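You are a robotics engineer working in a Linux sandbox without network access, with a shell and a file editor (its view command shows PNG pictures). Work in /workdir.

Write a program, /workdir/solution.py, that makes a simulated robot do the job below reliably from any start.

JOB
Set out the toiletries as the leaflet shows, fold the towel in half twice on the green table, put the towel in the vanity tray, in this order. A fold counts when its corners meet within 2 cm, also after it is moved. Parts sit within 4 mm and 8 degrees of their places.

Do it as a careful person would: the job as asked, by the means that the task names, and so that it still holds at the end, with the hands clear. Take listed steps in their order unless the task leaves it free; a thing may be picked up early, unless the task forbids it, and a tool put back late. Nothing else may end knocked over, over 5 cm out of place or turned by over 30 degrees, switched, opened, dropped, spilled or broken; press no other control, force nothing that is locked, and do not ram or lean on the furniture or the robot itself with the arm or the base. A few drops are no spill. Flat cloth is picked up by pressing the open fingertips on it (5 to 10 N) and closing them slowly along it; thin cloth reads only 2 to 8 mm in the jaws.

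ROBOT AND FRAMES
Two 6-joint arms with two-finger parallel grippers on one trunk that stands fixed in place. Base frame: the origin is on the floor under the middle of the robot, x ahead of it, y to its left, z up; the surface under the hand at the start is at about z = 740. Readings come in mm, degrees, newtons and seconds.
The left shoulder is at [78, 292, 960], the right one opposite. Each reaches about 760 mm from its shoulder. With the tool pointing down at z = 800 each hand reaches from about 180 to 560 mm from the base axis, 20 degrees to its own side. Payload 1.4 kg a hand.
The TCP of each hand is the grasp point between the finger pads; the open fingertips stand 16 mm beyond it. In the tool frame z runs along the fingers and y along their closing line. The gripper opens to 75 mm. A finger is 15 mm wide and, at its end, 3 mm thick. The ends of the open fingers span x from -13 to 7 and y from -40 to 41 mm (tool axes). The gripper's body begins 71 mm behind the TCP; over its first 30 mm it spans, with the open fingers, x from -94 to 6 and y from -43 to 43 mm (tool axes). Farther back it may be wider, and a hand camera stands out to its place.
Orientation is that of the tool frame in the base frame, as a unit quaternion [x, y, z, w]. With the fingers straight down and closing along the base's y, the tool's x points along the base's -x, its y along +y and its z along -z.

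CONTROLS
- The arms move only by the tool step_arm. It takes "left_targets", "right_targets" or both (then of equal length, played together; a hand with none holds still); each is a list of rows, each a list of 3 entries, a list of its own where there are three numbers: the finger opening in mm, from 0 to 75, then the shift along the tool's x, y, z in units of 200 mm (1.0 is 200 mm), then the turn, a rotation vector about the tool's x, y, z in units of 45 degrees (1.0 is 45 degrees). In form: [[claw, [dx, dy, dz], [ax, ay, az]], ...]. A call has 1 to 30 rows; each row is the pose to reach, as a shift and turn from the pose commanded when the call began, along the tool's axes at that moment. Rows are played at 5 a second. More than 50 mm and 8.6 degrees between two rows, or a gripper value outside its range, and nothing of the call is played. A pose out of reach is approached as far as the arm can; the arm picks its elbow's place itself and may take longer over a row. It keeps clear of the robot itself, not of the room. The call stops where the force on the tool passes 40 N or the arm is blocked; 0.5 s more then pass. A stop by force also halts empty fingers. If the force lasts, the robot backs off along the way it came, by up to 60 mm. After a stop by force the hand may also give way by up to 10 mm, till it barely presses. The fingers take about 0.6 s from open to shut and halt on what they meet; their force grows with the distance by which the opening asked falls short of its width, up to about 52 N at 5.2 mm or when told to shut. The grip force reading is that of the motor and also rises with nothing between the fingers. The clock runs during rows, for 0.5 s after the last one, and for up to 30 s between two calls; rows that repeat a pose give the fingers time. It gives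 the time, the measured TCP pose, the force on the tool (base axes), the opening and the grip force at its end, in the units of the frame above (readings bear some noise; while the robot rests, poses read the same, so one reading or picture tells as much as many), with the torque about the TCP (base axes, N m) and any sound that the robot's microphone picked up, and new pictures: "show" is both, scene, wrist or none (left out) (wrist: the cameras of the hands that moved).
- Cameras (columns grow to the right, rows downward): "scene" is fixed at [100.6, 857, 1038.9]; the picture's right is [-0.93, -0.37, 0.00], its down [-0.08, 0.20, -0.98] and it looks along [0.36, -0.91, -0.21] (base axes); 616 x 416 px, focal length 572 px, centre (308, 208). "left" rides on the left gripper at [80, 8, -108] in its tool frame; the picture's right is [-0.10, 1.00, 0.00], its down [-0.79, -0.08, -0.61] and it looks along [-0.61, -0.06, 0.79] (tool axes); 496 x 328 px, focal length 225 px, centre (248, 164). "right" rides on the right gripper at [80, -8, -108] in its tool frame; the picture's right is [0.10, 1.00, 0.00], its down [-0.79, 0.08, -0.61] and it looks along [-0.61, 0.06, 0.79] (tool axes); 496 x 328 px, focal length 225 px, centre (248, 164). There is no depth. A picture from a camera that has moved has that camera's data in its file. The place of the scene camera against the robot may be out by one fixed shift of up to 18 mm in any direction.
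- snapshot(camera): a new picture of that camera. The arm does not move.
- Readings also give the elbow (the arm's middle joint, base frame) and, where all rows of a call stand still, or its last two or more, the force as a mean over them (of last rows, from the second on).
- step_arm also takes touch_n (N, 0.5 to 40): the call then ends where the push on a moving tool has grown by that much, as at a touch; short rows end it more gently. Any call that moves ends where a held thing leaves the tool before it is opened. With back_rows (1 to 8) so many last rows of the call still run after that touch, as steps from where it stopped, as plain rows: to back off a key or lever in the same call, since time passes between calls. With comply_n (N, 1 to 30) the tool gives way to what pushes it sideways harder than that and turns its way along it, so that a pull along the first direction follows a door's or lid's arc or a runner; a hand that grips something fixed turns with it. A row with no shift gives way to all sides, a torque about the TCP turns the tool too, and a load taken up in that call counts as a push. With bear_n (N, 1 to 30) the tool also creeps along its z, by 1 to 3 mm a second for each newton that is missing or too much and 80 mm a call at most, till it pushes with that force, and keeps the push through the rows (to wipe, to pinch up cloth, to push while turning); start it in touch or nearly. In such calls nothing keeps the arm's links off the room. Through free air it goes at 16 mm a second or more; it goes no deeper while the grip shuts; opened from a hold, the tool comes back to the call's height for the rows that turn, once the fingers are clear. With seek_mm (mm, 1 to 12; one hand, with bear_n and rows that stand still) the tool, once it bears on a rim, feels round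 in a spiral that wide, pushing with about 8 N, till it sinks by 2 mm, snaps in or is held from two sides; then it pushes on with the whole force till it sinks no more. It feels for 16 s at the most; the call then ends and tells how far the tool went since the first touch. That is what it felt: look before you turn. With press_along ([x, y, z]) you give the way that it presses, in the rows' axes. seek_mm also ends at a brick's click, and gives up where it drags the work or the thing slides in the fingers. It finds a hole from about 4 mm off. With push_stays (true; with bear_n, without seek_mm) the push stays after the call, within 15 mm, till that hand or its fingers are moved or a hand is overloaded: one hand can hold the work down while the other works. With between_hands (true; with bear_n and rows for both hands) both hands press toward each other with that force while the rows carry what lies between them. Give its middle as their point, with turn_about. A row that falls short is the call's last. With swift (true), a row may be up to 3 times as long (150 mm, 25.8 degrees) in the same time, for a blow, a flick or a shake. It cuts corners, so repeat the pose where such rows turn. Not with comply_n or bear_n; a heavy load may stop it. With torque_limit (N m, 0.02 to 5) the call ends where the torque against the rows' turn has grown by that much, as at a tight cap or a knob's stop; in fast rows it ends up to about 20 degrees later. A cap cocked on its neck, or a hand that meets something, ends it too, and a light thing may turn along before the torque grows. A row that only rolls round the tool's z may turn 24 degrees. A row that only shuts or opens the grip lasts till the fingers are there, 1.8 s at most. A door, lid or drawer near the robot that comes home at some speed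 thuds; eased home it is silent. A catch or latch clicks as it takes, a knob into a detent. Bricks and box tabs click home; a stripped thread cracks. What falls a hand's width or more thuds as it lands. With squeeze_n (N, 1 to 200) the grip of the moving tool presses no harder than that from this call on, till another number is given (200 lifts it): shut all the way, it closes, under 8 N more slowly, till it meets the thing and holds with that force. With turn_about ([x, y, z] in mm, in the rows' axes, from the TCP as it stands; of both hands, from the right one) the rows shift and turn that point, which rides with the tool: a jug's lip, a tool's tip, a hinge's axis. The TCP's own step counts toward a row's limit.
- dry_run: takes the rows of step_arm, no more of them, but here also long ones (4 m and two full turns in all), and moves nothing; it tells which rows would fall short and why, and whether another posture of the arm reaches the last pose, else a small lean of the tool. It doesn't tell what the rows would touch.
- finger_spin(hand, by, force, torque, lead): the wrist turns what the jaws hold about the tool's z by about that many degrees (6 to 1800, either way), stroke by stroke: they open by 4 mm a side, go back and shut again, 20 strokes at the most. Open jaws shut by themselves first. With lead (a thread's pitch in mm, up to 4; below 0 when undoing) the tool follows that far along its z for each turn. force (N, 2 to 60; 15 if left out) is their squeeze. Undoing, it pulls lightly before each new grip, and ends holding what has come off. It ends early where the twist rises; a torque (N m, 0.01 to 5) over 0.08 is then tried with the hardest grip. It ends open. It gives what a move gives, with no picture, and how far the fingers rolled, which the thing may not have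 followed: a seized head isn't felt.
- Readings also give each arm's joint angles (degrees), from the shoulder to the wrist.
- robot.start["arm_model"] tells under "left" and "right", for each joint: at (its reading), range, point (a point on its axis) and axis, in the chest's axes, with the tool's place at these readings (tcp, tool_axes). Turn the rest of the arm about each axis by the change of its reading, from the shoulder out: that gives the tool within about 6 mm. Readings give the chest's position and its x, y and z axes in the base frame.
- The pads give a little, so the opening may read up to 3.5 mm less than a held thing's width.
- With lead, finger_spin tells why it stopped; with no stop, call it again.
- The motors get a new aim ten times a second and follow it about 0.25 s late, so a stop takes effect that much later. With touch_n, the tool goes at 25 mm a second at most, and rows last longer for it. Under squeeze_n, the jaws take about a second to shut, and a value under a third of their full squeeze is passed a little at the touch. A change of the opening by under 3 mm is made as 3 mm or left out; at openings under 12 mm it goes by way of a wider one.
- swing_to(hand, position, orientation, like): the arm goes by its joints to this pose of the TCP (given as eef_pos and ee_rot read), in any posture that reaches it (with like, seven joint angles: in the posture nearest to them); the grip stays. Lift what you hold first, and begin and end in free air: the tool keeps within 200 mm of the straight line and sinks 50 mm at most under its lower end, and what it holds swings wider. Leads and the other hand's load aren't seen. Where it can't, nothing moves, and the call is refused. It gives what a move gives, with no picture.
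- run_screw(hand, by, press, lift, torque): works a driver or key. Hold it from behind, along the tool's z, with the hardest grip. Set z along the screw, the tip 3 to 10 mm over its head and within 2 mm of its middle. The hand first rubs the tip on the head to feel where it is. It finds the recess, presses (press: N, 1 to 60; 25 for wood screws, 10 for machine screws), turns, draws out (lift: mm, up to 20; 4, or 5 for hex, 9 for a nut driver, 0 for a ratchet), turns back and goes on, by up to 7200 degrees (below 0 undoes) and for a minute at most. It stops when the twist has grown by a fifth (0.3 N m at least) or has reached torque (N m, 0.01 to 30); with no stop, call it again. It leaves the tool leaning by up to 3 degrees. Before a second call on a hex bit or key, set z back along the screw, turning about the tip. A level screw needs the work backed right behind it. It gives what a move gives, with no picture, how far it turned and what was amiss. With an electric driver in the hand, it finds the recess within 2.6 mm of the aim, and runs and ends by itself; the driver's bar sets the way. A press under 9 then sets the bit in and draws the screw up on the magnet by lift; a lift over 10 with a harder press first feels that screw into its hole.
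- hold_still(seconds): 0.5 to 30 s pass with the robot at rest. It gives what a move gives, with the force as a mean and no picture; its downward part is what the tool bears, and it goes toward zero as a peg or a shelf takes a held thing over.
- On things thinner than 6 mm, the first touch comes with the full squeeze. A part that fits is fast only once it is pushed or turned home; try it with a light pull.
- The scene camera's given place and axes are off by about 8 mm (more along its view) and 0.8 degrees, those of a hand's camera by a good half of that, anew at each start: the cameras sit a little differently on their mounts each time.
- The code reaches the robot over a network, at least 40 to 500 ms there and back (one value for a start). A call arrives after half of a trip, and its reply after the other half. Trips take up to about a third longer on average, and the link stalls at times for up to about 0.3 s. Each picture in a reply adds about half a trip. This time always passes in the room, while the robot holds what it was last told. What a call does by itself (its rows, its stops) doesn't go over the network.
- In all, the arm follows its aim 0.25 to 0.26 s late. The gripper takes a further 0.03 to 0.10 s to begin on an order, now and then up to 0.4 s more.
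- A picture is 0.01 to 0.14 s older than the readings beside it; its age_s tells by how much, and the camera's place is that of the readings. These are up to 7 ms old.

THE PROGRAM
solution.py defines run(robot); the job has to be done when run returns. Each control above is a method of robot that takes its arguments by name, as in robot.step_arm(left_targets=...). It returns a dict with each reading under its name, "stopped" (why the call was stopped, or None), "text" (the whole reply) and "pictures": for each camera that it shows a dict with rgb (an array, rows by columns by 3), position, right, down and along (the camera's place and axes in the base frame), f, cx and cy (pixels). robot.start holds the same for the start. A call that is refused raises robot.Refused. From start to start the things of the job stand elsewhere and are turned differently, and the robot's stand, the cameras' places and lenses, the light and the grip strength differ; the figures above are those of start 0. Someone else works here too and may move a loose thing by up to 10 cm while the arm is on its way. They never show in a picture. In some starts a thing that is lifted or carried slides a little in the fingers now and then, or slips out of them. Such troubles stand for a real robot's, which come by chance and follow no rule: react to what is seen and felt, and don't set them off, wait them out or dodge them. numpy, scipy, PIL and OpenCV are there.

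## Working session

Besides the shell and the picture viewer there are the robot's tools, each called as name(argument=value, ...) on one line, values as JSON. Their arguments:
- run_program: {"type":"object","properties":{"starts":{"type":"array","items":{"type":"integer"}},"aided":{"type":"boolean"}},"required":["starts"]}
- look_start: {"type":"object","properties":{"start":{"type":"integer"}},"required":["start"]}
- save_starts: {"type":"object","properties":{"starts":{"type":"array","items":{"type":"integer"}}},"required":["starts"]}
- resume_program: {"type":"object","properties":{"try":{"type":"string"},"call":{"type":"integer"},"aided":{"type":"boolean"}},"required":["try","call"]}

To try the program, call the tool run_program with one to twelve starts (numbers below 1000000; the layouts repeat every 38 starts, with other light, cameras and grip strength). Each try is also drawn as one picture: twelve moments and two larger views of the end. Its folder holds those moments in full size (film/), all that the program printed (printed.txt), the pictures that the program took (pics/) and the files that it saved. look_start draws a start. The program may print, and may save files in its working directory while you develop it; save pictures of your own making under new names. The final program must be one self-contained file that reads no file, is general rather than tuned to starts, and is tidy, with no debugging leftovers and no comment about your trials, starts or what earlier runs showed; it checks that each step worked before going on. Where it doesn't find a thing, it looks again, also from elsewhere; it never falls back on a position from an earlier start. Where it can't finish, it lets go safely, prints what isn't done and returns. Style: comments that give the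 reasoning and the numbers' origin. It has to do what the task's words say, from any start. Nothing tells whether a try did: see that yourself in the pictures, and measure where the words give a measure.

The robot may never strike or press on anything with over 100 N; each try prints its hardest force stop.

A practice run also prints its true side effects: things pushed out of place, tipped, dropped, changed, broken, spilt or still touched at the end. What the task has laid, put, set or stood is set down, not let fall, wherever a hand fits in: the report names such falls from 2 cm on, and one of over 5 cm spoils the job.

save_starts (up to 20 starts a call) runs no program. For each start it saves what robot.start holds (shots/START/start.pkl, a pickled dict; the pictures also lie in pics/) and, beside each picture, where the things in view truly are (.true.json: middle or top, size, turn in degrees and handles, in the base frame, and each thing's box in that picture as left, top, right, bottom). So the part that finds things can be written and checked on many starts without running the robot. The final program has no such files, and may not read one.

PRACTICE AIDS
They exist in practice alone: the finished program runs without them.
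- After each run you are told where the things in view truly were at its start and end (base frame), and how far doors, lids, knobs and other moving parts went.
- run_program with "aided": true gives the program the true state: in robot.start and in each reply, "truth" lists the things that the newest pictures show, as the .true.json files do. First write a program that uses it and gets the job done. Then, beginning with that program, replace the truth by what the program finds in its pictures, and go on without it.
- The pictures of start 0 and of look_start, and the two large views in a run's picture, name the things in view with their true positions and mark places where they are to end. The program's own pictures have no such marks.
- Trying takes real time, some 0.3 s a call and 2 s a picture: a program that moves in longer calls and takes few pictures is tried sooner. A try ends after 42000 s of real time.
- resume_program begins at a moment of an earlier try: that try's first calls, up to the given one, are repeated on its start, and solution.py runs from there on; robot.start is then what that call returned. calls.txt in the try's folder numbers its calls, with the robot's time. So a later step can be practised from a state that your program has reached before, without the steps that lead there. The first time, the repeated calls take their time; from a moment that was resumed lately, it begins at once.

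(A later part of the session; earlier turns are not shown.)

```bash
cd /workdir && diff -ru exp/src_074 src --exclude=__pycache__
```

```text
diff -ru '--exclude=__pycache__' exp/src_074/10_arm.py src/10_arm.py
--- exp/src_074/10_arm.py	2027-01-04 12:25:13.064274405 +0000
+++ src/10_arm.py	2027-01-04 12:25:13.078780797 +0000
@@ -8,9 +8,9 @@
 PLAY = np.array([0.12, 0.0, 0.0, 0.0, 0.08, 0.0])
 # Hand drawn in before its own shoulder, fingers down, high over the table.
 PARKED = np.array([0.0, 2.0, 98.0, 80.0, 90.0, 0.0])
-# What the arm's controller keeps the hand out of: a column under each shoulder, and the plate
-# that both stand on (its upper front corner).
-COLUMN_RADIUS, COLUMN_TOP, PLINTH = 70.0, 960.0, np.array([163.0, 425.0, 858.0])
+# What the arm's controller keeps the hand out of: the column under its shoulder, the plate that both
+# columns stand on (its upper front corner), and the other upper arm (a radius about that shoulder).
+COLUMN_RADIUS, COLUMN_TOP, PLINTH, UPPER_ARM = 70.0, 960.0, np.array([163.0, 425.0, 858.0]), 55.0
 # The corners of the open fingertips that stand highest in a hand picture (tool axes).
 TIP_MARKS = np.array([[7.0, -39.25, 14.0], [7.0, 39.25, 14.0]])
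 
@@ -105,7 +105,8 @@
         centres = p[:, None] + balls[:, :3] @ R.transpose(0, 2, 1)
         column = norm(at(centres - self.base, np.maximum(centres[..., 2] - COLUMN_TOP, 0))) - COLUMN_RADIUS
         plinth = norm(np.maximum(np.maximum(centres, centres * [1, -1, 1]) - PLINTH, 0))
-        return (np.minimum(column, plinth) - balls[:, 3]).min(1)
+        other = norm((centres * [1, -1, 1] - self.base)[..., :2]) - UPPER_ARM
+        return (np.minimum.reduce([column, plinth, other]) - balls[:, 3]).min(1)
 
     def converge(self, q, p, R, mm_per_degree, margin):
         """Damped Newton steps within the joints' ranges. Returns the angles and what they miss by."""
@@ -206,12 +207,12 @@
                     if before[arm] > 0:  # the fingers have halted too
                         arm.gap = arm.opening
                 raise (Slipped if "left the tool" in reply["stopped"] else Failure)(reply["stopped"])
-            for arm in tracks:
-                if arm.name + " hand out of reach" in reply["text"]:
-                    short = norm(arm.pose(arm.command)[0] - arm.pose()[0])
+            if "hand out of reach" in reply["text"]:  # that ends the call for both hands
+                short = max(norm(arm.pose(arm.command)[0] - arm.pose()[0]) for arm in tracks)
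+                for arm in tracks:
                     self.anchor(arm)
-                    if short > 15:
-                        raise Failure("the %s arm did not get to its goal" % arm.name)
+                if short > 15:
+                    raise Failure("an arm did not get to its goal")
 
     def track(self, tracks, press=0.0, way=-UP, **options):
         """Lead the joints along rows of angles, commanding each ahead by its drag and by what it takes to press (N)."""
diff -ru '--exclude=__pycache__' exp/src_074/60_towel.py src/60_towel.py
--- exp/src_074/60_towel.py	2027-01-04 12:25:13.064439736 +0000
+++ src/60_towel.py	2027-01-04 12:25:13.079226178 +0000
@@ -113,6 +113,12 @@
     return corner
 
 
+def missing_tip(view, corner, inward):
+    """How much of a corner's diagonal is tucked under. Any corner looks blunt by up to 6 mm."""
+    missing = view.sample(view.table(4), corner + np.outer(np.arange(0.5, 25), heading(inward))).sum()
+    return missing * (missing > 8)
+
+
 def sharpen_edge(view, point, inward):
     """Where an edge of cloth on the bare table lies, from a guess of a point of it and the bearing across it."""
     probes = at(grid([-7, -5, -3, -1, 1, 3, 5, 7], np.arange(-24, 25, 6)).reshape(-1, 2), CLOTH)
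@@ -246,6 +252,8 @@
         hidden = (room.bare > 10) & (room.seen > 1) & (room.green <= 0.2 * room.seen)
         self.middle = at(room.chart.cells.reshape(-1, 2)[room.chart.depth(hidden).argmax()], TABLE_Z)
         self.creased, self.hold, self.site = False, None, None
+        self.spurned = []  # places where a side could not be taken
+        self.tucks = 0.0, 0.0  # how much was tucked under at the two corners that are held
         self.axis = None  # once it is folded twice, the bearing from the second crease to the open end
 
     def put_away(self):
@@ -322,8 +330,10 @@
 
     def awkwardness(self, corners):
         """For the two long sides of rectangles: how hard it is for both hands to take them by their ends."""
-        return (strain(self.body.left, corners[..., ::2, :], 250, 470)
-                + strain(self.body.right, corners[..., 1::2, :], 250, 530) + self.askew(corners) ** 2 / 200)
+        left, right = corners[..., ::2, :], corners[..., 1::2, :]
+        cost = strain(self.body.left, left, 250, 470) + strain(self.body.right, right, 250, 530)
+        cost += sum(np.maximum(50 - norm((left + right) / 2 - place), 0) for place in self.spurned)
+        return cost + self.askew(corners) ** 2 / 200
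 
     def misplacement(self, corners, care, shunned):
         """How badly rectangles lie: off the bare table or, as far as that is of concern yet, so that no long side
@@ -445,9 +455,10 @@
         p, R = arm.pose()
         self.body.move(arm, (at(p, TABLE_Z + 120), R))
 
-    def span(self, length, shift=0.0):
-        """The hands' places for a hold near both ends of an edge."""
-        return {self.body.left: shift + length / 2 - HEM, self.body.right: shift - length / 2 + HEM}
+    def span(self, length, shift=0.0, tucks=(0.0, 0.0)):
+        """The hands' places for a hold near both ends of an edge. A tucked tip is left free, so that it falls out."""
+        left, right = length / 2 - HEM - np.array(tucks)
+        return {self.body.left: shift + left, self.body.right: shift - right}
 
     def two_handed(self, ends, grip=None):
         return Hold(self.room, grip or SHEET, self.span(norm(ends[0] - ends[1])), line(*ends), self.site)
@@ -554,8 +565,11 @@
     def take_side(self, grip, ends, insets=0.0):
         """Pinch a long side near its corners, which lie so far inside these ends. Returns the line gripped."""
         self.hold = hold = self.two_handed(ends + insets, grip)
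-        ends = self.aim(hold.hover(*line(*ends, grip.depth)), ends) + insets
-        hold.places = self.span(norm(ends[0] - ends[1]))
+        views = hold.hover(*line(*ends, grip.depth))
+        ends = self.aim(views, ends) + insets
+        self.tucks = [missing_tip(view, end, line(*ends)[1] + side) for view, end, side in zip(views, ends, (-45, 45))]
+        note("  tucks", np.array(self.tucks))  #dbg
+        hold.places = self.span(norm(ends[0] - ends[1]), 0, self.tucks)
         tw(self, "hover")  #dbg
         hold.pinch(*line(*ends, grip.depth))
         tw(self, "pinched", "left", "right")  #dbg
@@ -583,10 +597,15 @@
         """Hang the towel from both hands by a long side, lay its lower half down away from the robot, and bring
         the upper half back over it."""
         site, ahead = self.site = self.choose_site()
-        taken = (self.creased and self.take_upper_edge()) or self.take_side(SHEET, self.spread())
+        taken = self.creased and self.take_upper_edge()
+        if not taken:
+            ends = self.spread()
+            self.spurned.append(ends.mean(0))
+            taken = self.take_side(SHEET, ends)
+            self.spurned.pop()
         hold = self.hold
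         taut = SIZE[0] + 6  # the soft arms give by about that much
-        hold.places = self.span(taut)
+        hold.places = self.span(taut, 0, self.tucks)
         # The lower edge hangs up to 50 mm off plumb. It is first trailed over the table, so that it cannot tuck under.
         for back in range(90, 19, -10):
             run_up = over(site, ahead, (-back, HANG + 45), (-back, HANG + 18), (20 - back, HANG - 2 - back / 7))
@@ -602,7 +621,7 @@
         ends = self.aim([self.body.look(arm) for arm in hold.places], ends)
         # The second fold makes the inner layer some 21 mm too long (pi times the layers' spacing).
         # So lay it a little slack, and short of the end that will be turned over.
-        hold.places = self.span(SIZE[0] - 10, 12)
+        hold.places = self.span(SIZE[0] - 10, 12, self.tucks)
         tw(self, "coming back", "scene")  #dbg
         hold.lead(over(*line(*ends), (24, 35), (14, 2 * CLOTH)), speed=40)  # 14 mm of the edge are in the fingers
         tw(self, "down")  #dbg
@@ -681,7 +700,7 @@
 
     def check_packet(self):
         size, _ = self.find_packet()
-        if np.abs(size - PACKET).max() > 14:
+        if (size > PACKET + 13).any() or (size < PACKET - 24).any():  # a half that overshoots makes it larger
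             raise Undone("the second fold is askew")
         self.check_corner(self.middle + turn(self.axis * UP) @ at(size / 2, 0.0), self.axis - 135, 4, 0, 21)
         self.room.look_at_tray()
```

```bash
cd /workdir && sed -n 1,380p src/60_towel.py
```

```text
# ---------------------------------------------------------------- the towel

# The towel's outline as the hand cameras measure it: flat, folded once, and twice with its bulging crease.
SIZE, STRIP, PACKET = np.array([[395.0, 277.0], [400.0, 143.5], [203.0, 142.0]])
CLOTH, PRESSED = 5.5, 3.5  # a layer's thickness, loose and under a fingertip
ONE_LAYER = 5.2  # the fingers read less than this on an edge or a loop of one layer, and about 8 on two
PINCH = np.array([2.0, 0.0, TIP])  # where the shut fingertips meet the table (tool axes)
HEM = 22.0  # an edge is held this far from its corners: a finger's width and some room for error
HANG = 265.0  # the towel's width, less what is between the fingers

# Ways to pinch the cloth: how far inside the edge the inner finger comes down, the opening, and how many layers lie
# under the inner and the outer finger. With less depth an edge slides out; with more, a loop is drawn in beside it.
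Grip = namedtuple("Grip", "depth jaws inner outer")
SHEET, DOUBLE, CREASE = Grip(21, 43, 1, 0), Grip(28, 48, 2, 0), Grip(35, 58, 4, 0)
UPPER_EDGE, LOOP = Grip(21, 43, 2, 2), Grip(66, 36, 2, 2)


class Undone(Failure):
    """A fold is not good, so the towel has to be opened again."""


def from_plinth(points):
    return norm(np.maximum(points - PLINTH, 0)[..., :2])


def strain(arm, points, nearest, farthest):
    """A cost for working outside these distances from the shoulder, or close to the robot's plinth."""
    radius = norm((points - arm.base)[..., :2])
    return (np.maximum(nearest - radius, 0) ** 2 / 100 + np.maximum(radius - farthest, 0) ** 2 / 400
            + np.maximum(75 - from_plinth(points), 0) ** 2 / 8)


class Outline:
    """The towel as seen from above: what no picture shows to be bare table."""

    def __init__(self, room, views, around, in_tray=False):
        self.views = views  #dbg
        self.chart = Chart(around[:2] - 420, around[:2] + 420, 2.0)
        cells = at(self.chart.cells, TRAY_TOP if in_tray else TABLE_Z + CLOTH)
        seen = sum(view.sample(view.free, cells) > 0.9 for view in views)
        bare = sum(view.sample(view.table(4) | (in_tray & view.wood()), cells) > 0.5 for view in views)
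        ground = room.chart.read(room.table if in_tray else room.bare, cells) > 3
        ground &= (room.tray.to_own(cells)[..., 1] > BAY_MIDDLE[1] - BAY_HALF[1] - 10) & (seen > 0)
        rest = ground & (bare <= 0.3 * seen)
        self.mask = largest(ndimage.binary_opening(rest, np.ones((13, 13))))
        self.mask = ndimage.binary_dilation(self.mask, iterations=30, mask=ndimage.binary_opening(rest, iterations=1))
        self.mask = ndimage.binary_fill_holes(self.mask)
        if not self.mask.any():
            raise Failure("the towel is not in sight")
        self.points = cells[self.mask]
        self.middle = self.points.mean(0)
        # The pictures disagree by some millimetres. That shrinks the outline, but not their mean vote.
        self.votes = (1 - bare / np.maximum(seen, 1)) * ndimage.binary_dilation(self.mask, iterations=8, mask=ground)
        self.cover = len(self.points) * self.chart.step ** 2 / SIZE.prod()
        ring = max(cv2.findContours(self.mask.astype(np.uint8), cv2.RETR_EXTERNAL, cv2.CHAIN_APPROX_NONE)[0], key=len)
        ring = ndimage.gaussian_filter1d(cells[ring[:, 0, 1], ring[:, 0, 0]], 1.2, axis=0, mode="wrap")
        way = np.r_[0, np.cumsum(norm(np.diff(ring, axis=0)))]
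        # The rim runs anticlockwise in steps of 4 mm.
        self.rim = rim = between(ring, np.interp(np.arange(0, way[-1], 4), way, np.arange(len(way))))
        self.normals = np.cross(unit(np.roll(rim, -2, 0) - np.roll(rim, 2, 0)), UP)
        self.bends = wrap(bearing(np.roll(rim, -9, 0) - np.roll(rim, -2, 0))
                          - bearing(np.roll(rim, 2, 0) - np.roll(rim, 9, 0)))

    def frame(self, size):
        """The rectangle of this size that holds the outline and shares most edge with it: corners, anticlockwise
        and starting with a long side."""
        shifts, best = np.arange(-120, 121, 2.0), []
        for yaw in np.arange(0, 180, 1.5):
            axes = turn(yaw * UP)[:, :2]
            own = ((self.rim - self.middle) @ axes)[..., None] - shifts
            out = np.abs(own) - size[:, None] / 2
            facing = np.sign(own) * (self.normals @ axes)[..., None] > 0.96
            score = (facing / (1 + (out / 6) ** 2) - np.clip(out - 6, 0, 20) / 10).sum(0) - 0.1 * np.abs(shifts)
            best.append((score.max(1).sum(), yaw, *shifts[score.argmax(1)]))
        _, yaw, *shift = max(best)
        return self.middle + (shift + size / 2 * [[-1, -1], [1, -1], [1, 1], [-1, 1]]) @ turn(yaw * UP)[:, :2].T

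    def plain_part(self, ends):
        """The ends of that part of a frame's side which the rim follows, short of anything turned in at a corner."""
        way = unit(ends[0] - ends[1])
        along = (self.rim - ends[1])[norm(np.cross(self.rim - ends[1], way)) < 12] @ way
        along = np.array([along.max(initial=SIZE[0] / 2), along.min(initial=SIZE[0] / 2)])
        return ends[1] + np.outer(along + np.clip(along - [SIZE[0], 0], -15, 15), way)

    def girth(self, point, way):
        """The mean width of a band of 60 mm that crosses the towel at a point with this bearing."""
        band = np.abs((self.chart.cells - point[:2]) @ heading(way + 90)[:2]) < 30
        return self.votes[band].sum() * self.chart.step ** 2 / 60


def best_match(view, probes, signs):
    """The index of that set of points which best shows cloth (sign 1) and what it lies on (-1) where it should."""
    cloth = cv2.GaussianBlur(view.free * np.where(view.table(4) | view.wood(), -1.0, 1.0), (0, 0), 1.0)
    scores = view.sample(cloth, probes) @ signs
    best = np.unravel_index(scores.argmax(), scores.shape)
    view.score = scores[best] / len(signs), view.sample(view.free, probes[best]).mean()  #dbg
    if scores[best] < 0.55 * max(view.sample(view.free, probes[best]).sum(), 0.6 * len(signs)):
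        note("  no match", np.array(view.score))  #dbg
        raise Failure("the towel's edge is not where it should be")
    return best


def sharpen_corner(view, corner, inward):
    """Where a square corner of cloth on the bare table lies, from a guess of it and of its diagonal's bearing."""
    leg = grid(np.arange(8, 60, 6), [-5, -3, -1, 1, 3, 5]).reshape(-1, 2)
    probes, signs = at(np.r_[leg, leg[:, ::-1]], 0.0), np.tile(np.sign(leg[:, 1]), 2)
    for step, count in ((2.5, 20), (0.6, 5)):
        places = at(corner[:2] + grid(*[step * np.arange(-count, count + 1)] * 2).reshape(-1, 2), TABLE_Z + CLOTH / 2)
        yaws = inward + step * np.arange(-6, 7, 2)
        i, j = best_match(view, places[:, None, None] + probes @ turn(np.outer(45 - yaws, UP)), signs)
        corner, inward = places[i], yaws[j]
    note("  corner", view.arm.name, corner, inward, np.array(view.score))  #dbg
    return corner


def missing_tip(view, corner, inward):
    """How much of a corner's diagonal is tucked under. Any corner looks blunt by up to 6 mm."""
    missing = view.sample(view.table(4), corner + np.outer(np.arange(0.5, 25), heading(inward))).sum()
    return missing * (missing > 8)


def sharpen_edge(view, point, inward):
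    """Where an edge of cloth on the bare table lies, from a guess of a point of it and the bearing across it."""
    probes = at(grid([-7, -5, -3, -1, 1, 3, 5, 7], np.arange(-24, 25, 6)).reshape(-1, 2), CLOTH)
    places = point + np.outer(np.arange(-35, 35, 0.5), heading(inward))
    return places[best_match(view, places[:, None] + probes @ turn(-inward * UP), np.sign(probes[:, 0]))]


def top_inset(view, corner, inward, layers):
    """The way from this corner of the outline to the top layer's corner. Seen from outside, each layer's edge
    is a step from dark to bright; the innermost step along either side is the top layer's."""
    depths = np.arange(-4.0, 50)
    leg = at(grid(np.arange(24, 52, 3), depths), 0.0)
    points = at(corner + np.array([leg, leg[..., [1, 0, 2]]]) @ turn((45 - inward) * UP), TABLE_Z + layers * CLOTH + 2)
    light = view.sample(np.log(cv2.GaussianBlur(view.light, (0, 0), 0.8) + 10), points)
    fine, coarse = (ndimage.gaussian_filter(light, (0, 0.5, blur), (0, 0, 1)) for blur in (1, 5))
    sharp = (fine - coarse > 0.04) & (ndimage.minimum_filter1d(view.sample(view.free, points), 11) > 0.9)
    return at(np.median((sharp * depths).max(2), 1)[::-1], 0.0) @ turn((45 - inward) * UP)


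def line(left, right, depth=0.0):
    """The middle of a line that far inside an edge with these ends, and the bearing across it."""
    inward = bearing(left - right) - 90
    return at((left + right) / 2, TABLE_Z) + depth * heading(inward), inward


def over(point, inward, *steps):
    """Stations for a hold, from steps (forth, up, tilt) that count from a point."""
    return [(point + forth * heading(inward) + up * UP, inward, *tilt) for forth, up, *tilt in steps]


class Hold:
    """One or both hands on an edge of the towel. They are led by a point on the line that they grip and by the
    bearing `inward`, across the edge, in which the cloth lay from it at first."""

    def __init__(self, room, grip, places, *stations):
        """`places` tells how far to the left of the point each arm grips."""
        self.room, self.body, self.grip, self.places, self.hung = room, room.body, grip, places, False
        self.tilt = np.degrees(np.arcsin((grip.inner - grip.outer) * PRESSED / grip.jaws))  # both fingertips then bear
        self.sags, self.pitches, self.turns = dict.fromkeys(places, 0.0), {}, {}
        self.choose_turns(*stations)

    def choose_turns(self, *stations):
        """Of the two ways in which a hand can be turned, take the one that suits all stations (point, inward)."""
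        for arm in self.places:
            aims = np.array([inward - bearing(self.spot(arm, point, inward) - arm.base) for point, inward in stations])
            self.turns[arm] = min((90, -90), key=lambda side: np.abs(wrap(aims + side)).max())

    def spot(self, arm, point, inward):
        return point + self.places[arm] * heading(inward + 90) + self.sags[arm] * UP

    def pose(self, arm, point, inward, tilt=0.0, gap=0.0):
        """The hand's place, axes and pitch along the edge. A tilt of the fingers toward `inward` only bends the
        cloth, while any other turn twists it. Open fingers keep exactly to the tilt."""
        leans = [0] if gap else np.arange(-80, 81, 8)
        off, pitch, lean = grid([-16, -8, 0, 8, 16], np.arange(-20, 61, 5), leans).reshape(-1, 3).T
        R = turn(np.outer(-self.tilt - tilt - lean, heading(inward + 90))) @ tool(inward + self.turns[arm] + off, pitch)
        p = self.spot(arm, point, inward) - R @ PINCH
        twist = 1.5 * np.abs(pitch - self.pitches[arm]) if self.pitches else 0.7 * np.abs(pitch)
        cost = 2 * np.abs(off) + 0.6 * np.abs(lean) + twist
        for elbow in (58, 42, 0) if point[2] < TABLE_Z + 70 else (0,):  # a nearly straight arm is hard to steer
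            best = self.room.best_pose(arm, p, R, cost, gap, ["arms"], 5.0, elbow)
            if best is not None:
                self.info = (off[best], pitch[best], lean[best])  #dbg
                return p[best], R[best], pitch[best]
        raise Failure("a part of the towel is out of reach")

    def reaches(self, stations):
        try:
            return all(self.pose(arm, *station) for station in stations for arm in self.places)
        except Failure:
            return False

    def hover(self, point, inward):
        """Open the hands over their places and look."""
        for arm in self.places:
            p, R, _ = self.pose(arm, point - self.grip.jaws / 2 * heading(inward), inward, gap=self.grip.jaws)
            self.room.travel(arm, p + 75 * UP, R)
            self.body.grip(arm, self.grip.jaws, squeeze_n=200)
        return [self.body.look(arm) for arm in self.places]

    def pinch(self, point, inward):
        """The inner finger holds the cloth down while the outer one sweeps the edge up against it."""
        jaws, height = self.grip.jaws, self.grip.inner * PRESSED
        across = heading(inward) * np.cos(np.radians(self.tilt)) + UP * np.sin(np.radians(self.tilt))
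        poses = {arm: self.pose(arm, point + height * UP, inward, gap=jaws) for arm in self.places}
        opened = {arm: (p - jaws / 2 * across, R) for arm, (p, R, _) in poses.items()}
        # A first touch tells the true height: 5 mm of error would be 4 N of pressure.
        self.body.move_all({arm: [(p + 35 * UP, R), (p - np.clip(3.5 * arm.give(), 4, 8) * UP, R)]
                            for arm, (p, R) in opened.items()}, speed=45)
        felt = {arm: (arm.pose()[0] - p)[2] for arm, (p, _) in opened.items()}
        self.body.move_all({arm: [(p + (felt[arm] + z) * UP, R) for z in (14, 2)]
                            for arm, (p, R) in opened.items()}, speed=60)
        gaps = np.r_[jaws, np.linspace(jaws, 0, 18), 0, 0]
        for _ in range(4):
            try:  # without a push from the side, the soft arm would let the inner finger slide by 8 mm first
                self.body.track({arm: (arm.solve(p + felt[arm] * UP - gaps[:, None] / 2 * across, R, arm.q)[0], gaps)
                                 for arm, (p, R, _) in poses.items()}, press=5.5, way=0.35 * across - UP)
                break
            except Slipped:  # the cloth gives way between the pads as it rises: go on from there
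                opening = max(arm.opening for arm in poses)
                gaps = np.r_[opening, opening, gaps[gaps < opening], 0]
        for arm, (p, _, pitch) in poses.items():  # an arm that reaches far is truly lower than it reads
            self.sags[arm], self.pitches[arm] = arm.pose()[0][2] - p[2] + height, pitch
            note("  pinch", arm.name, (arm.pose()[0] - p) @ turn(inward * UP), "gap", arm.opening, arm.force, "pitch", pitch, "felt", felt[arm])  #dbg
        self.check()

    def check(self):
        if min(arm.opening for arm in self.places) < 1.2:
            raise Slipped("the towel is not in the fingers")

    def lead(self, stations, speed=100.0):
        """Go through (point, inward) or (point, inward, tilt)."""
        self.body.move_all({arm: [self.pose(arm, *station)[:2] for station in stations] for arm in self.places}, speed)
        for arm in self.places: note("  led", arm.name, (arm.pose()[0] - self.pose(arm, *stations[-1])[0]) @ turn(stations[-1][1] * UP), np.array(self.info), "gap", arm.opening)  #dbg
        self.check()

    def let_go(self, outward, share=1.0):
        """Open toward the side on which the edge is to fall (by a share of that where room is short), and rise."""
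        poses, way, self.places = {arm: arm.pose() for arm in self.places}, share * heading(outward), {}
        self.body.move_all({arm: [(p + 4 * UP + 12 * way, R, 24), (p + 22 * UP + 25 * way, R, 24 + 20 * share)]
                            for arm, (p, R) in poses.items()}, speed=25)
        self.body.move_all({arm: [(p + 85 * UP + 25 * way, R)] for arm, (p, R) in poses.items()})


class Towel:
    """Spreads the towel, folds it and brings it into the tray. It lies to the left of the tray, so the left arm does
    what takes one hand."""

    def __init__(self, room):
        self.room, self.body, self.arm = room, room.body, room.body.left
        hidden = (room.bare > 10) & (room.seen > 1) & (room.green <= 0.2 * room.seen)
        self.middle = at(room.chart.cells.reshape(-1, 2)[room.chart.depth(hidden).argmax()], TABLE_Z)
        self.creased, self.hold, self.site = False, None, None
        self.spurned = []  # places where a side could not be taken
        self.tucks = 0.0, 0.0  # how much was tucked under at the two corners that are held
        self.axis = None  # once it is folded twice, the bearing from the second crease to the open end

    def put_away(self):
        """Take the steps in turn. Each begins with a look at what the one before has left."""
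        steps = [self.first_fold, self.second_fold, self.check_packet, self.stow]
        done = tries = refolds = 0
        while done < len(steps):
            try:
                steps[done]()
                done, tries = done + 1, 0
            except Failure as failure:
                note("FAILED", done, failure)  #dbg
                self.set_down()
                tries += 1
                if isinstance(failure, Undone) or (tries > 3 and done in (1, 2)):
                    done, tries, refolds = 0, 0, refolds + 1
                if refolds > 7 or tries > 9:
                    raise

    def survey(self, distance=430, in_tray=False):
        """Take pictures until each part of the towel's surroundings shows in two of them."""
        arm = self.room.nearer_arm(self.middle) if in_tray else self.arm
        self.room.make_way(arm)
        if arm.gap:
            self.body.grip(arm, 0)
        views = [self.room.look_at(arm, self.middle, distance) or self.body.look(arm)]
        while True:
            outline = Outline(self.room, views, self.middle, in_tray)
            spots = (outline.rim + 25 * outline.normals)[::8]
            lack = np.maximum(2 - sum(view.sample(view.free, spots) > 0.9 for view in views), 0)
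            if len(views) > 5 or (lack.max() < 2 and lack.mean() < 0.2):
                break
            views.append(self.room.look_over(views[0], spots, lack ** 2))
        if self.room.tray_astray(views):
            self.room.look_at_tray()
            self.room.make_way(arm)
            outline = Outline(self.room, views, self.middle, in_tray)
        self.middle = outline.middle
        shot(self.room, outline)  #dbg
        return outline

    def draw_back(self):
        """Draw the heap away from the toiletries, in case it covers one."""
        start = at(self.survey().middle, TABLE_Z + 3)
        ends = start + 130 * heading(self.room.tray.yaw + np.array([90, 65, 115, 40]))
        self.slide(np.linspace(start, ends[self.within_reach(ends).argmax()], 3))

    def choose_site(self):
        """Where both hands fold best: the middle of the folded towel's open edge, and the bearing across it."""
        tray = self.room.tray
        x, y, yaw = grid(np.arange(-235, 40, 10), np.arange(300, 640, 10), np.arange(-50, 31, 5)).reshape(-1, 3).T
        places = tray.to_room(at(np.c_[x, y], TABLE_Z))
        strip = at(np.array([[0, 1], [0, -1], [1, -1], [1, 1]]) * SIZE[::-1] / 2, 0.0)
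        corners = places[:, None] + strip @ turn(np.outer(-yaw, UP))
        spine = np.linspace(corners[:, 1:3].mean(1), corners[:, ::3].mean(1), 5)  # the way of the second fold
        cost = (20 * self.off_table(corners, np.array([55, 55, 25, 25, 55, 55, 55, 25]))
                + strain(self.body.left, corners, 280, 450).sum(1) + strain(self.body.left, spine, 290, 900).sum(0)
                + strain(self.body.right, corners[:, 1:3], 280, np.array([440, 520])).sum(1))
        for i in np.argsort(cost)[:300:3]:
            site = places[i], yaw[i]
            hold = Hold(self.room, SHEET, self.span(SIZE[0], 15), site)
            if hold.reaches(over(*site, (-10, 11), (0, HANG + 45), (170, 115))):
                note("site", *site, tray.to_own(site[0]), cost[i], cost.min())  #dbg
                return site
        raise Failure("there is no room on the table to fold the towel")

    def off_table(self, corners, margin):
        marks = np.concatenate([corners, (corners + np.roll(corners, 1, -2)) / 2], -2)
        return (np.maximum(margin - self.room.chart.read(self.room.bare, marks), 0) ** 2 / 80).sum(-1)

    def askew(self, corners):
        """For the two long sides of rectangles: how far they are turned from facing the robot."""
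        return np.abs(wrap(bearing(corners[..., ::2, :] - corners[..., 1::2, :]) - 90 - self.site[1]))

    def awkwardness(self, corners):
        """For the two long sides of rectangles: how hard it is for both hands to take them by their ends."""
        left, right = corners[..., ::2, :], corners[..., 1::2, :]
        cost = strain(self.body.left, left, 250, 470) + strain(self.body.right, right, 250, 530)
        cost += sum(np.maximum(50 - norm((left + right) / 2 - place), 0) for place in self.spurned)
        return cost + self.askew(corners) ** 2 / 200

    def misplacement(self, corners, care, shunned):
        """How badly rectangles lie: off the bare table or, as far as that is of concern yet, so that no long side
        but a shunned one is handy. Then turning counts most, since a half turn leads through worse places."""
        cost = 6 * (np.sqrt(9 + self.awkwardness(corners)) - 3)
        cost += 4 * shunned.any() * np.maximum(self.askew(corners) - 20, 0)
        return self.off_table(corners, 30) / 2 + care * np.where(shunned, np.inf, cost).min(-1)

    def best_stroke(self, outline, corners, tired, care, shunned):
        """The straight stroke (worth, from, to) that promises to open most of what the outline lacks of its frame,
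        and to leave the towel well placed. It tries other directions than the tired ones."""
        ways, middle = heading(np.arange(0, 360, 15.0)), outline.middle
        lack = np.maximum((corners @ ways.T).max(0) - (outline.rim @ ways.T).max(0) - 6, 0)
        ends = (outline.rim @ ways.T).argmax(0)
        sharp = ndimage.maximum_filter1d(outline.bends, 5, mode="wrap")[ends] > 75
        inner = outline.points[outline.chart.depth(outline.mask)[outline.mask] > 20]
        inner = inner[self.within_reach(inner)]
        ahead, aside = (inner - middle) @ ways.T, (inner - middle) @ np.cross(ways, UP).T
        which = np.tile(np.repeat(np.arange(len(ways)), 5), 2)
        start = inner[np.repeat(np.r_[ahead.argmax(0), (ahead - np.abs(aside)).argmax(0)], 5)]
        way = heading(bearing(start - middle) + np.tile([-50, -25, 0, 25, 50], 2 * len(ways)))
        pushed = np.maximum((outline.rim @ way.T).max(0) - (start * way).sum(1) - 50, 0)
        centre, turned, unrolled, risk = np.tile(middle, (len(start), 1)), np.zeros(len(start)), 0.0, 0.0
        best = (-np.inf, None, None)
        for length in np.arange(20, 341, 20.0):
            # A sheet dragged at one point turns as a body would whose radius of gyration is 130 mm.
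            lever = start + (length - 10) * way - centre
            spin = np.cross(lever, 20 * way) / (130 ** 2 + norm(lever)[:, None] ** 2)
            shift = 20 * way - np.cross(spin, lever)
            centre, turned = centre + shift, turned + np.degrees(spin[:, 2])
            # What is tucked under at the trailing side sticks to the table and unrolls at half the speed.
            outward = heading(bearing(ways) + turned[:, None])
            moves = shift[:, None] + np.cross(spin[:, None], 180 * outward)
            back = -(moves * outward).sum(2)
            unrolled = unrolled + back / 2 * (back > 0.8 * norm(moves))
            gain = np.minimum(lack, np.maximum(unrolled - 15, 0)).sum(1) / 4
            gain += np.minimum(lack[which], length / 2) * np.where(sharp[which], 1.0, 0.2) * (pushed < 20)
            gain *= np.prod([1 - 0.7 * np.maximum(way @ old, 0) ** 8 for old in tired] or [1], 0)
            after = centre[:, None] + (np.r_[corners, outline.rim[::6]] - middle) @ turn(-turned[:, None] * UP)
            # A part that gets over the table's edge pulls the rest after it, and the forecast worsens with the length.
            risk = risk + np.maximum(20 + 0.15 * length - self.room.chart.read(self.room.table, after[:, 4:]).min(1), 0)
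            harm = max(care, 1) ** 2 * (risk + 0.2 * pushed) + 0.02 * length
            worth = gain - harm - self.misplacement(after[:, :4], care, shunned)
            worth[~self.within_reach(start + length * way)] = -np.inf
```

```bash
cd /workdir && sed -n 380,750p src/60_towel.py; cat src/70_run.py
```

```text
            worth[~self.within_reach(start + length * way)] = -np.inf
            i = worth.argmax()
            if worth[i] > best[0]:
                best = worth[i], start[i], start[i] + length * way[i]
                why = gain[i], self.misplacement(corners, care, shunned), self.misplacement(after[:, :4], care, shunned)[i], risk[i], pushed[i], turned[i], length  #dbg
        note("stroke", np.array(why), "lack", lack.max())  #dbg
        return best[0] + self.misplacement(corners, care, shunned), best[1], best[2]

    def within_reach(self, points):
        radius = norm((points - self.arm.base)[..., :2])
        return (radius > 210) & (radius < 630) & (self.room.chart.read(self.room.bare, points) > 30)

    def near_side(self, corners):
        """The left and right end of a rectangle's handier long side."""
        return corners.reshape(2, 2, 3)[self.awkwardness(corners).argmin()]

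    def spread(self):
        """Stroke the towel until it lies flat with a long side in reach, and return that side's ends. Where strokes
        lead nowhere, lift it and lay it down anew. Tucks at the far side do no harm: they fall out when it hangs."""
        tired, widest, plucks = [], 0.0, 0
        for count in range(40):
            outline = self.survey()
            corners = outline.frame(SIZE)
            for a, b in zip(corners, np.roll(corners, 1, 0)): mark(a, (255, 255, 255), to=b)  #dbg
            sides = corners.reshape(2, 2, 3)
            plain = np.array([outline.plain_part(ends) for ends in sides])
            # Two hands need 220 mm between them.
            usable = (norm(plain[:, 0] - plain[:, 1]) > 220 + 2 * HEM) & (outline.cover > 0.65)
            if outline.cover > widest + 0.03:
                tired, widest = [], outline.cover
            stalled = len(tired) > 2 and usable.any()
            shunned = stalled & ~usable
            side = np.where(shunned, np.inf, self.awkwardness(corners)).argmin()
            flat = norm(sides[side][:, None] - outline.rim).min(1).max() < 12 and outline.cover > 0.93
            note("misses", norm(sides[:, :, None] - outline.rim).min(2), "plain", norm(plain[:, 0] - plain[:, 1]), side, "tired", len(tired))  #dbg
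            care = 2.0 if stalled else 1.0 if flat else 0.5 ** len(tired)
            worth, start, end = self.best_stroke(outline, corners, tired[-3:], care, shunned)
            if flat and worth < care * (5 + count) and self.can_take(sides[side]):
                note("SPREAD", sides[side])  #dbg
                return sides[side]
            try:
                if stalled and not flat and self.can_shake(plain[side]):
                    widest = 0.0
                    self.shake_out(plain[side])
                elif len(tired) > (14 if stalled else 5) or (self.creased and outline.cover < 0.6):
                    widest, plucks, self.creased = 0.0, plucks + 1, False
                    self.pluck(outline, plucks - 1)
                else:
                    mark(start, (0, 255, 255), "%.0f" % worth, to=end)  #dbg
                    tired, self.middle = tired + [unit(end - start)], corners.mean(0) + 0.7 * (end - start)
                    self.slide(at(np.linspace(start, end, 3), TABLE_Z + 3))
            except Failure as failure:  #dbg
                note("spread:", failure); self.set_down()  #dbg
            except Failure:
                self.set_down()
        raise Undone("the towel could not be spread out")

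    def slide(self, points, turned=0.0, gap=26.0):
        """Lay the fingertips lightly on the cloth and take it along through these points, turning it so far."""
        arm, pitch, turns = self.arm, np.arange(0, 76, 4), np.linspace(-turned / 2, turned / 2, len(points))
        for off in (0, 15, -15, 30, -30, 50, -50):
            poses = []
            for point, yaw in zip(points, bearing(points.mean(0) - arm.base) + off + turns):
                R = tool(yaw, pitch)
                best = self.room.best_pose(arm, point - R @ PINCH, R, pitch, gap, margin=6.0, elbow=36)
                poses += [] if best is None else [(point - R[best] @ PINCH, R[best])]
            if len(poses) == len(points):
                break
        else:
            raise Failure("a part of the towel is out of reach")
        p, R = poses[0]
        self.room.travel(arm, p + 90 * UP, R)
        self.body.move(arm, (p + 60 * UP, R, gap), (p, R), speed=90)
        self.body.move(arm, *poses[1:], speed=90, press=2.0)
        note("  slid", arm.pose()[0] - poses[-1][0], arm.force)  #dbg
        p, R = arm.pose()
        self.body.move(arm, (at(p, TABLE_Z + 120), R))

    def span(self, length, shift=0.0, tucks=(0.0, 0.0)):
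        """The hands' places for a hold near both ends of an edge. A tucked tip is left free, so that it falls out."""
        left, right = length / 2 - HEM - np.array(tucks)
        return {self.body.left: shift + left, self.body.right: shift - right}

    def two_handed(self, ends, grip=None):
        return Hold(self.room, grip or SHEET, self.span(norm(ends[0] - ends[1])), line(*ends), self.site)

    def can_take(self, ends):
        """Whether both hands get at the ends of an edge, with some room for error."""
        point, inward = line(*ends, SHEET.depth - 8)
        stations = [(point + 15 * way, inward, 0.0, SHEET.jaws) for way in heading(inward + np.arange(0, 360, 90))]
        return self.room.chart.read(self.room.bare, ends).min() > 18 and self.two_handed(ends).reaches(stations)

    def can_shake(self, ends):
        return self.can_take(ends) and self.runway(self.two_handed(ends)) is not None

    def hang(self, point, inward, goal):
        """Lift the gripped edge until the towel hangs free, bring it over a goal and let it come to rest."""
        self.hold.lead(over(point, inward, (5, 40), (40, 150)))
        self.hold.hung = True
        start, turned = point + 40 * heading(inward), wrap(self.site[1] - inward)
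        self.hold.lead([(at(start + part * (goal - start), TABLE_Z + HANG + 45), inward + part * turned)
                        for part in np.linspace(0, 1, 4)])
        self.body.call("hold_still", seconds=1.0)
        tw(self, "hanging", "scene")  #dbg

    def runway(self, hold):
        """The stations for laying the towel flat while drawing it toward the robot, or None if there is no room."""
        site, ahead = self.site
        steps = np.array([(0, HANG + 18), (-60, HANG - 26), (10 - HANG, 45), (-25 - HANG, 14), (-70 - HANG, 36)])
        for aside, forth in grid([0, 50, 100], np.arange(290, 160, -20)).reshape(-1, 2):
            stations = over(site + aside * heading(ahead - 90), ahead, *(steps + [forth, 0]))
            if hold.reaches(stations):  # the last is where the fingers open to
                return stations[:-1]
        return None

    def lay_out(self, *taken):
        """Lay the towel down flat; if it has just been taken, hang it up first."""
        stations = self.runway(self.hold)
        if stations is None:
            raise Failure("there is no room to lay the towel down")
        if taken:
            self.hang(*taken, stations[0][0])
        self.middle = at((stations[0][0] + stations[-1][0]) / 2, TABLE_Z)
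        self.hold.lead(stations, speed=70)
        tw(self, "laid out", "scene")  #dbg
        self.hold.let_go(self.site[1] + 180)

    def shake_out(self, ends):
        """Lift the towel by a part of its edge, so that whatever is tucked under falls out."""
        self.hold, taken = self.two_handed(ends), line(*ends, SHEET.depth)
        self.hold.hover(*taken)
        self.hold.pinch(*taken)
        tw(self, "taken")  #dbg
        self.lay_out(*taken)

    def pluck(self, outline, number):
        """Lift the towel by its top layer at a corner of the outline, another one each time, so that it falls open."""
        peaks = np.flatnonzero(outline.bends == ndimage.maximum_filter1d(outline.bends, 31, mode="wrap"))
        points = at(outline.rim[peaks] - LOOP.depth * outline.normals[peaks], TABLE_Z)
        # Folding leaves the towel's own corners at the near left.
        cost = (strain(self.arm, points, 260, 480) + np.maximum(70 - outline.bends[peaks], 0)
                - 15 * outline.normals[peaks] @ heading(self.site[1] + 150))
        best = np.argsort(cost)[number % min(3, len(peaks))]
        inward = bearing(-outline.normals[peaks[best]])
        for deeper in (0, 14, -10, 28):
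            taken = points[best] + deeper * heading(inward), inward
            self.set_down()
            self.hold = Hold(self.room, LOOP, {self.arm: 0.0}, taken)
            self.hold.hover(*taken)
            self.hold.pinch(*taken)
            if self.arm.opening < ONE_LAYER:
                break
        tw(self, "plucked", "left")  #dbg
        self.hold.places, side = {self.arm: 120.0}, self.hold.turns[self.arm]
        self.hold.choose_turns(self.site)
        inward += side - self.hold.turns[self.arm]  # a loop is the same from both sides
        self.lay_out(taken[0] - 120 * heading(inward + 90), inward)

    def set_down(self):
        """After a mishap, put down what is still in the hands, and lift them."""
        hold = self.hold
        if hold and hold.places and hold.hung:
            with suppress(Failure):
                for arm in [arm for arm in hold.places if arm.opening < 1.2]:
                    del hold.places[arm]
                    self.room.park(arm)
                if hold.places:
                    self.lay_out()
        if hold and hold.places:
            for arm in [arm for arm in hold.places if arm.opening > 1.2 and arm.gap == 0]:
                p, R = arm.pose()
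                with suppress(Failure):
                    self.body.move(arm, (at(p, min(p[2], self.room.tray.ground(p) + 40)), R), speed=60)
            with suppress(Failure):
                hold.let_go(0.0, 0.0)
        self.body.lift_hands()

    @staticmethod
    def aim(views, ends):
        """The ends of a long side, each as the hand that is over it sees it."""
        ends = [sharpen_corner(view, end, line(*ends)[1] + side) for view, end, side in zip(views, ends, (-45, 45))]
        if abs(norm(ends[0] - ends[1]) - SIZE[0]) > 25:
            raise Failure("the towel's corners are not where they should be")
        return np.array(ends)

    def take_side(self, grip, ends, insets=0.0):
        """Pinch a long side near its corners, which lie so far inside these ends. Returns the line gripped."""
        self.hold = hold = self.two_handed(ends + insets, grip)
        views = hold.hover(*line(*ends, grip.depth))
        ends = self.aim(views, ends) + insets
        self.tucks = [missing_tip(view, end, line(*ends)[1] + side) for view, end, side in zip(views, ends, (-45, 45))]
        note("  tucks", np.array(self.tucks))  #dbg
        hold.places = self.span(norm(ends[0] - ends[1]), 0, self.tucks)
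        tw(self, "hover")  #dbg
        hold.pinch(*line(*ends, grip.depth))
        tw(self, "pinched", "left", "right")  #dbg
        return line(*ends, grip.depth)

    def take_upper_edge(self):
        """Take a first fold that went askew by its upper layer again. Returns the line gripped, or None."""
        for _ in range(3):
            outline = self.survey()
            ends = self.near_side(outline.frame(STRIP))
            if not (0.4 < outline.cover < 0.6 and self.can_take(ends)):
                break
            note("UPPER")  #dbg
            with suppress(Failure):
                seen = [self.inspect(end, line(*ends)[1] + side, 2) for end, side in zip(ends, (-45, 45))]
                ends, insets = map(np.array, zip(*seen))
                taken = self.take_side(UPPER_EDGE, ends, np.clip(insets, -20, 20))
                if max(arm.opening for arm in self.body.arms) < ONE_LAYER:
                    return taken
            if self.hold.places:
                self.hold.let_go(line(*ends)[1] + 180)
        return None

    def first_fold(self):
        """Hang the towel from both hands by a long side, lay its lower half down away from the robot, and bring
        the upper half back over it."""
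        site, ahead = self.site = self.choose_site()
        taken = self.creased and self.take_upper_edge()
        if not taken:
            ends = self.spread()
            self.spurned.append(ends.mean(0))
            taken = self.take_side(SHEET, ends)
            self.spurned.pop()
        hold = self.hold
        taut = SIZE[0] + 6  # the soft arms give by about that much
        hold.places = self.span(taut, 0, self.tucks)
        # The lower edge hangs up to 50 mm off plumb. It is first trailed over the table, so that it cannot tuck under.
        for back in range(90, 19, -10):
            run_up = over(site, ahead, (-back, HANG + 45), (-back, HANG + 18), (20 - back, HANG - 2 - back / 7))
            behind = run_up[0][0] + np.outer(np.linspace(-0.5, 0.5, 9), taut * heading(ahead + 90))
            if from_plinth(behind).min() > 50 and hold.reaches(run_up):
                break
        note("  run-up", back)  #dbg
        self.hang(*taken, run_up[0][0])
        self.middle = site + STRIP[1] / 2 * heading(ahead)
        hold.lead(run_up[1:] + over(site, ahead, (68, HANG - 30), (170, 115)), speed=70)
        hold.lead(over(site, ahead, (138, 105), (90, 96), (55, 72)), speed=70)
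        ends = site + np.outer([0.5, -0.5], SIZE[0] * heading(ahead + 90))
        ends = self.aim([self.body.look(arm) for arm in hold.places], ends)
        # The second fold makes the inner layer some 21 mm too long (pi times the layers' spacing).
        # So lay it a little slack, and short of the end that will be turned over.
        hold.places = self.span(SIZE[0] - 10, 12, self.tucks)
        tw(self, "coming back", "scene")  #dbg
        hold.lead(over(*line(*ends), (24, 35), (14, 2 * CLOTH)), speed=40)  # 14 mm of the edge are in the fingers
        tw(self, "down")  #dbg
        hold.let_go(line(*ends)[1] + 180)
        tw(self, "FOLD1", "scene")  #dbg
        self.creased = True

    def inspect(self, corner, inward, layers):
        """Look closely at a corner from outside. Returns its place and the way on to the top layer's corner."""
        off, pitch = grid(np.arange(-40, 41, 10), np.arange(-10, 41, 5)).reshape(-1, 2).T
        R = tool(inward + off, pitch)
        p = corner - R @ (self.arm.mount()[0] + 200 * np.array([-0.29, 0.0, 0.96]))
        hidden = from_plinth(self.arm.camera(p, R)[0]) < 15
        best = self.room.best_pose(self.arm, p, R, 0.5 * np.abs(off) + np.abs(pitch - 25) + 1e3 * hidden, 0.0)
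        if best is not None:
            self.room.travel(self.arm, p[best], R[best], (TABLE_Z + 90, CRUISE))
        view = (best is None and self.room.look_at(self.arm, corner, 250)) or self.body.look(self.arm)
        corner = sharpen_corner(view, corner, inward)
        note("  inset", layers, top_inset(view, corner, inward, layers), best is not None)  #dbg
        return at(corner, TABLE_Z), top_inset(view, corner, inward, layers)

    def check_corner(self, corner, inward, layers, least, most):
        """The corner's place, if its layers meet: along the strip, the top one may read so far inside it."""
        corner, inset = self.inspect(corner, inward, layers)
        across, along, _ = np.abs(inset @ turn(self.site[1] * UP))
        if across > 16 or not least <= along <= most:
            raise Undone("the towel's corners do not meet")
        return corner

    def second_fold(self):
        """Turn the strip's right end over onto its left end, so that the new crease faces the tray."""
        outline, depth = self.survey(), DOUBLE.depth
        left, right = self.near_side(outline.frame(STRIP))
        inward = bearing(left - right)
        # A layer that overshoots the other by 13 mm makes the strip wider by half of that; a tuck makes it narrower.
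        widths = [outline.girth(end + step * heading(inward), inward - 90) for end, step in ((left, -42), (right, 42))]
        note("  widths", np.array(widths))  #dbg
        tw(self, "strip")  #dbg
        if np.abs(np.array(widths) - STRIP[1]).max() > 6.5:
            raise Undone("the first fold is askew")
        # The upper layer should lie flush at the left end and 15 mm short at the right; readings scatter by 4 mm.
        left, right = self.check_corner(left, inward - 135, 2, 0, 9), self.check_corner(right, inward - 45, 2, 2, 23)
        inward = bearing(left - right)
        # The grip is nearer to the loose corners than to the creased side, which is stiff and follows by itself.
        # They swing out by 2 mm as they fall.
        left, right = [left, right] + np.outer(STRIP[1] / 3 + np.array([2, 0]), heading(inward - 90))
        self.hold = hold = Hold(self.room, DOUBLE, {self.arm: 0.0}, (right, inward), (left, inward))
        right = sharpen_edge(hold.hover(right + depth * heading(inward), inward)[0], right, inward)
        hold.pinch(right + depth * heading(inward), inward)
        tw(self, "pinched", "left")  #dbg
        radius = SIZE[0] / 2 - depth  # the arc stays lower than that, so that it does not pull at the half that lies
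        arc = [(-7 - (radius - 7) * np.cos(a), 7 * a + 0.8 * radius * np.sin(a), -hold.tilt * min(a / 2, 1))
               for a in np.radians(np.arange(20, 161, 20))]
        hold.lead(over((left + right) / 2, inward, *arc), speed=70)
        left = sharpen_edge(self.body.look(self.arm), left, inward + 180)
        tw(self, "over")  #dbg
        short = depth + 4.5  # the outline is that of the second layer, which stands out beyond the first
        hold.lead(over(left, inward, (-short, 40, -hold.tilt), (-short, 20, -hold.tilt)), speed=40)
        tw(self, "down", "left")  #dbg
        hold.let_go(inward)
        tw(self, "FOLD2", "scene")  #dbg
        self.middle, self.axis = left - SIZE[0] / 4 * heading(inward), inward

    def find_packet(self):
        """Find the twice folded towel. Returns its length and width, and its rim in the tray's frame."""
        outline = self.survey(330, in_tray=True)
        corners = outline.frame(PACKET)
        self.axis += wrap(bearing(corners[1] - corners[0]) - self.axis, 180)
        own = (outline.rim - outline.middle) @ turn(self.axis * UP)
        self.middle = at(outline.middle + turn(self.axis * UP) @ (own.min(0) + own.max(0)) / 2, TABLE_Z)
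        # Its sheen on the table can pass for cloth, so three bands are measured each way.
        size = np.median([[outline.girth(self.middle + part * width * heading(self.axis + way + 90), self.axis + way)
                           for part in (-0.3, 0, 0.3)] for way, width in zip((0, 90), PACKET[::-1])], 1)
        note("packet", self.room.tray.to_own(self.middle), self.axis, size)  #dbg
        return size, self.room.tray.to_own(outline.rim)

    def check_packet(self):
        size, _ = self.find_packet()
        if (size > PACKET + 13).any() or (size < PACKET - 24).any():  # a half that overshoots makes it larger
            raise Undone("the second fold is askew")
        self.check_corner(self.middle + turn(self.axis * UP) @ at(size / 2, 0.0), self.axis - 135, 4, 0, 21)
        self.room.look_at_tray()

    def stow(self):
        """Slide the packet up to the tray and draw it in over the rim by its crease. It is never hung up, since that
        shifts its layers."""
        size, rim = self.find_packet()
        room, tray = self.room, self.room.tray
        arm, last = room.nearer_arm(tray.to_room(at(BAY_MIDDLE, 0.0))), tray.yaw + 90
        places = tray.to_room([[x, 295, TABLE_Z] for x in (-40, -55, -70, -85)])
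        stage = places[np.maximum(norm((places - arm.base)[:, :2]), 650).argmin()]
        if rim[:, 1].min() > TRAY_HALF[1]:  # under two fingers set wide, it follows 92 % of the hand's turn
            room.make_way(self.arm)
            way = at(np.linspace(self.middle, stage, 3), TABLE_Z + 4 * PRESSED)
            self.slide(way, wrap(last - self.axis) / 0.92, 70.0)
            self.middle, self.axis = stage, last
            size, rim = self.find_packet()
            pk(self, "STAGED")  #dbg
        if rim[:, 1].max() > TRAY_HALF[1] + 10:
            room.make_way(arm)
            # The drag ends with the crease against the bay's far wall.
            inward, end = self.axis, tray.to_room([-38, -39, TRAY_FLOOR])
            crease = self.middle - size[0] / 2 * heading(inward)
            crease[2] = tray.ground(crease)
            self.hold = hold = Hold(room, CREASE, {arm: 0.0}, (crease, inward), (end, last))
            step = CREASE.depth * heading(inward)
            point = sharpen_edge(hold.hover(crease + step, inward)[0], crease, inward) + step
            hold.pinch(point, inward)
            pk(self, "pinched", arm.name)  #dbg
            # The hand leans away from the toiletries as it comes down, and overshoots so that the open end drops in.
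            approach = over(point, inward, (-8, 30), (-30, 50)) + over(end, last, (120, 60, -15), (60, 42, -25))
            landing = over(end, last, (-9, 26, -30), (0, 22, -30))
            hold.lead(approach[:4 if crease[2] == TABLE_Z else 1] + landing, speed=60)
            pk(self, "laid", "scene", arm.name)  #dbg
            hold.let_go(last + 180, 0.4)
            self.middle, self.axis = end + 70 * heading(last), last
            size, rim = self.find_packet()
        pk(self, "STOWED", "scene")  #dbg
        if (np.abs(rim[:, :2]) > TRAY_HALF + 10).any():
            raise Failure("the towel is not all in the tray")


# ---------------------------------------------------------------- the job

def run(robot):
    body, to_do = Body(robot), ["set out the toiletries", "fold the towel twice and put it in the tray"]
    keep(body=body)  #dbg
    try:
        tray, views = calibrate(body)
        room = Room(body, tray, views)
        towel = Towel(room)
        keep(tray=tray, room=room, towel=towel)  #dbg
        toiletries = Toiletries(room, views, towel)
        toiletries.set_out()
        note("SETOUT")  #dbg
        del to_do[0]
        towel.put_away()
        to_do = ["make sure that the toiletries are still in their wells"]
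        toiletries.set_out(toiletries.take_stock(toiletries.items))
        to_do = ["draw the hands back"]
        room.park(*body.arms)
        note("DONE")  #dbg
    except (Failure, robot.Refused, ValueError) as failure:  # the last comes from a fit with nothing to go on
        note(_tb.format_exc())  #dbg
        print("Stopped, since %s. Not done: %s." % (failure, "; ".join(to_do)))
        with suppress(Failure, robot.Refused):  # each step puts down what it holds when it fails
            for arm in body.arms:
                body.grip(arm, min(arm.opening + 20, OPEN))
            body.lift_hands()
```

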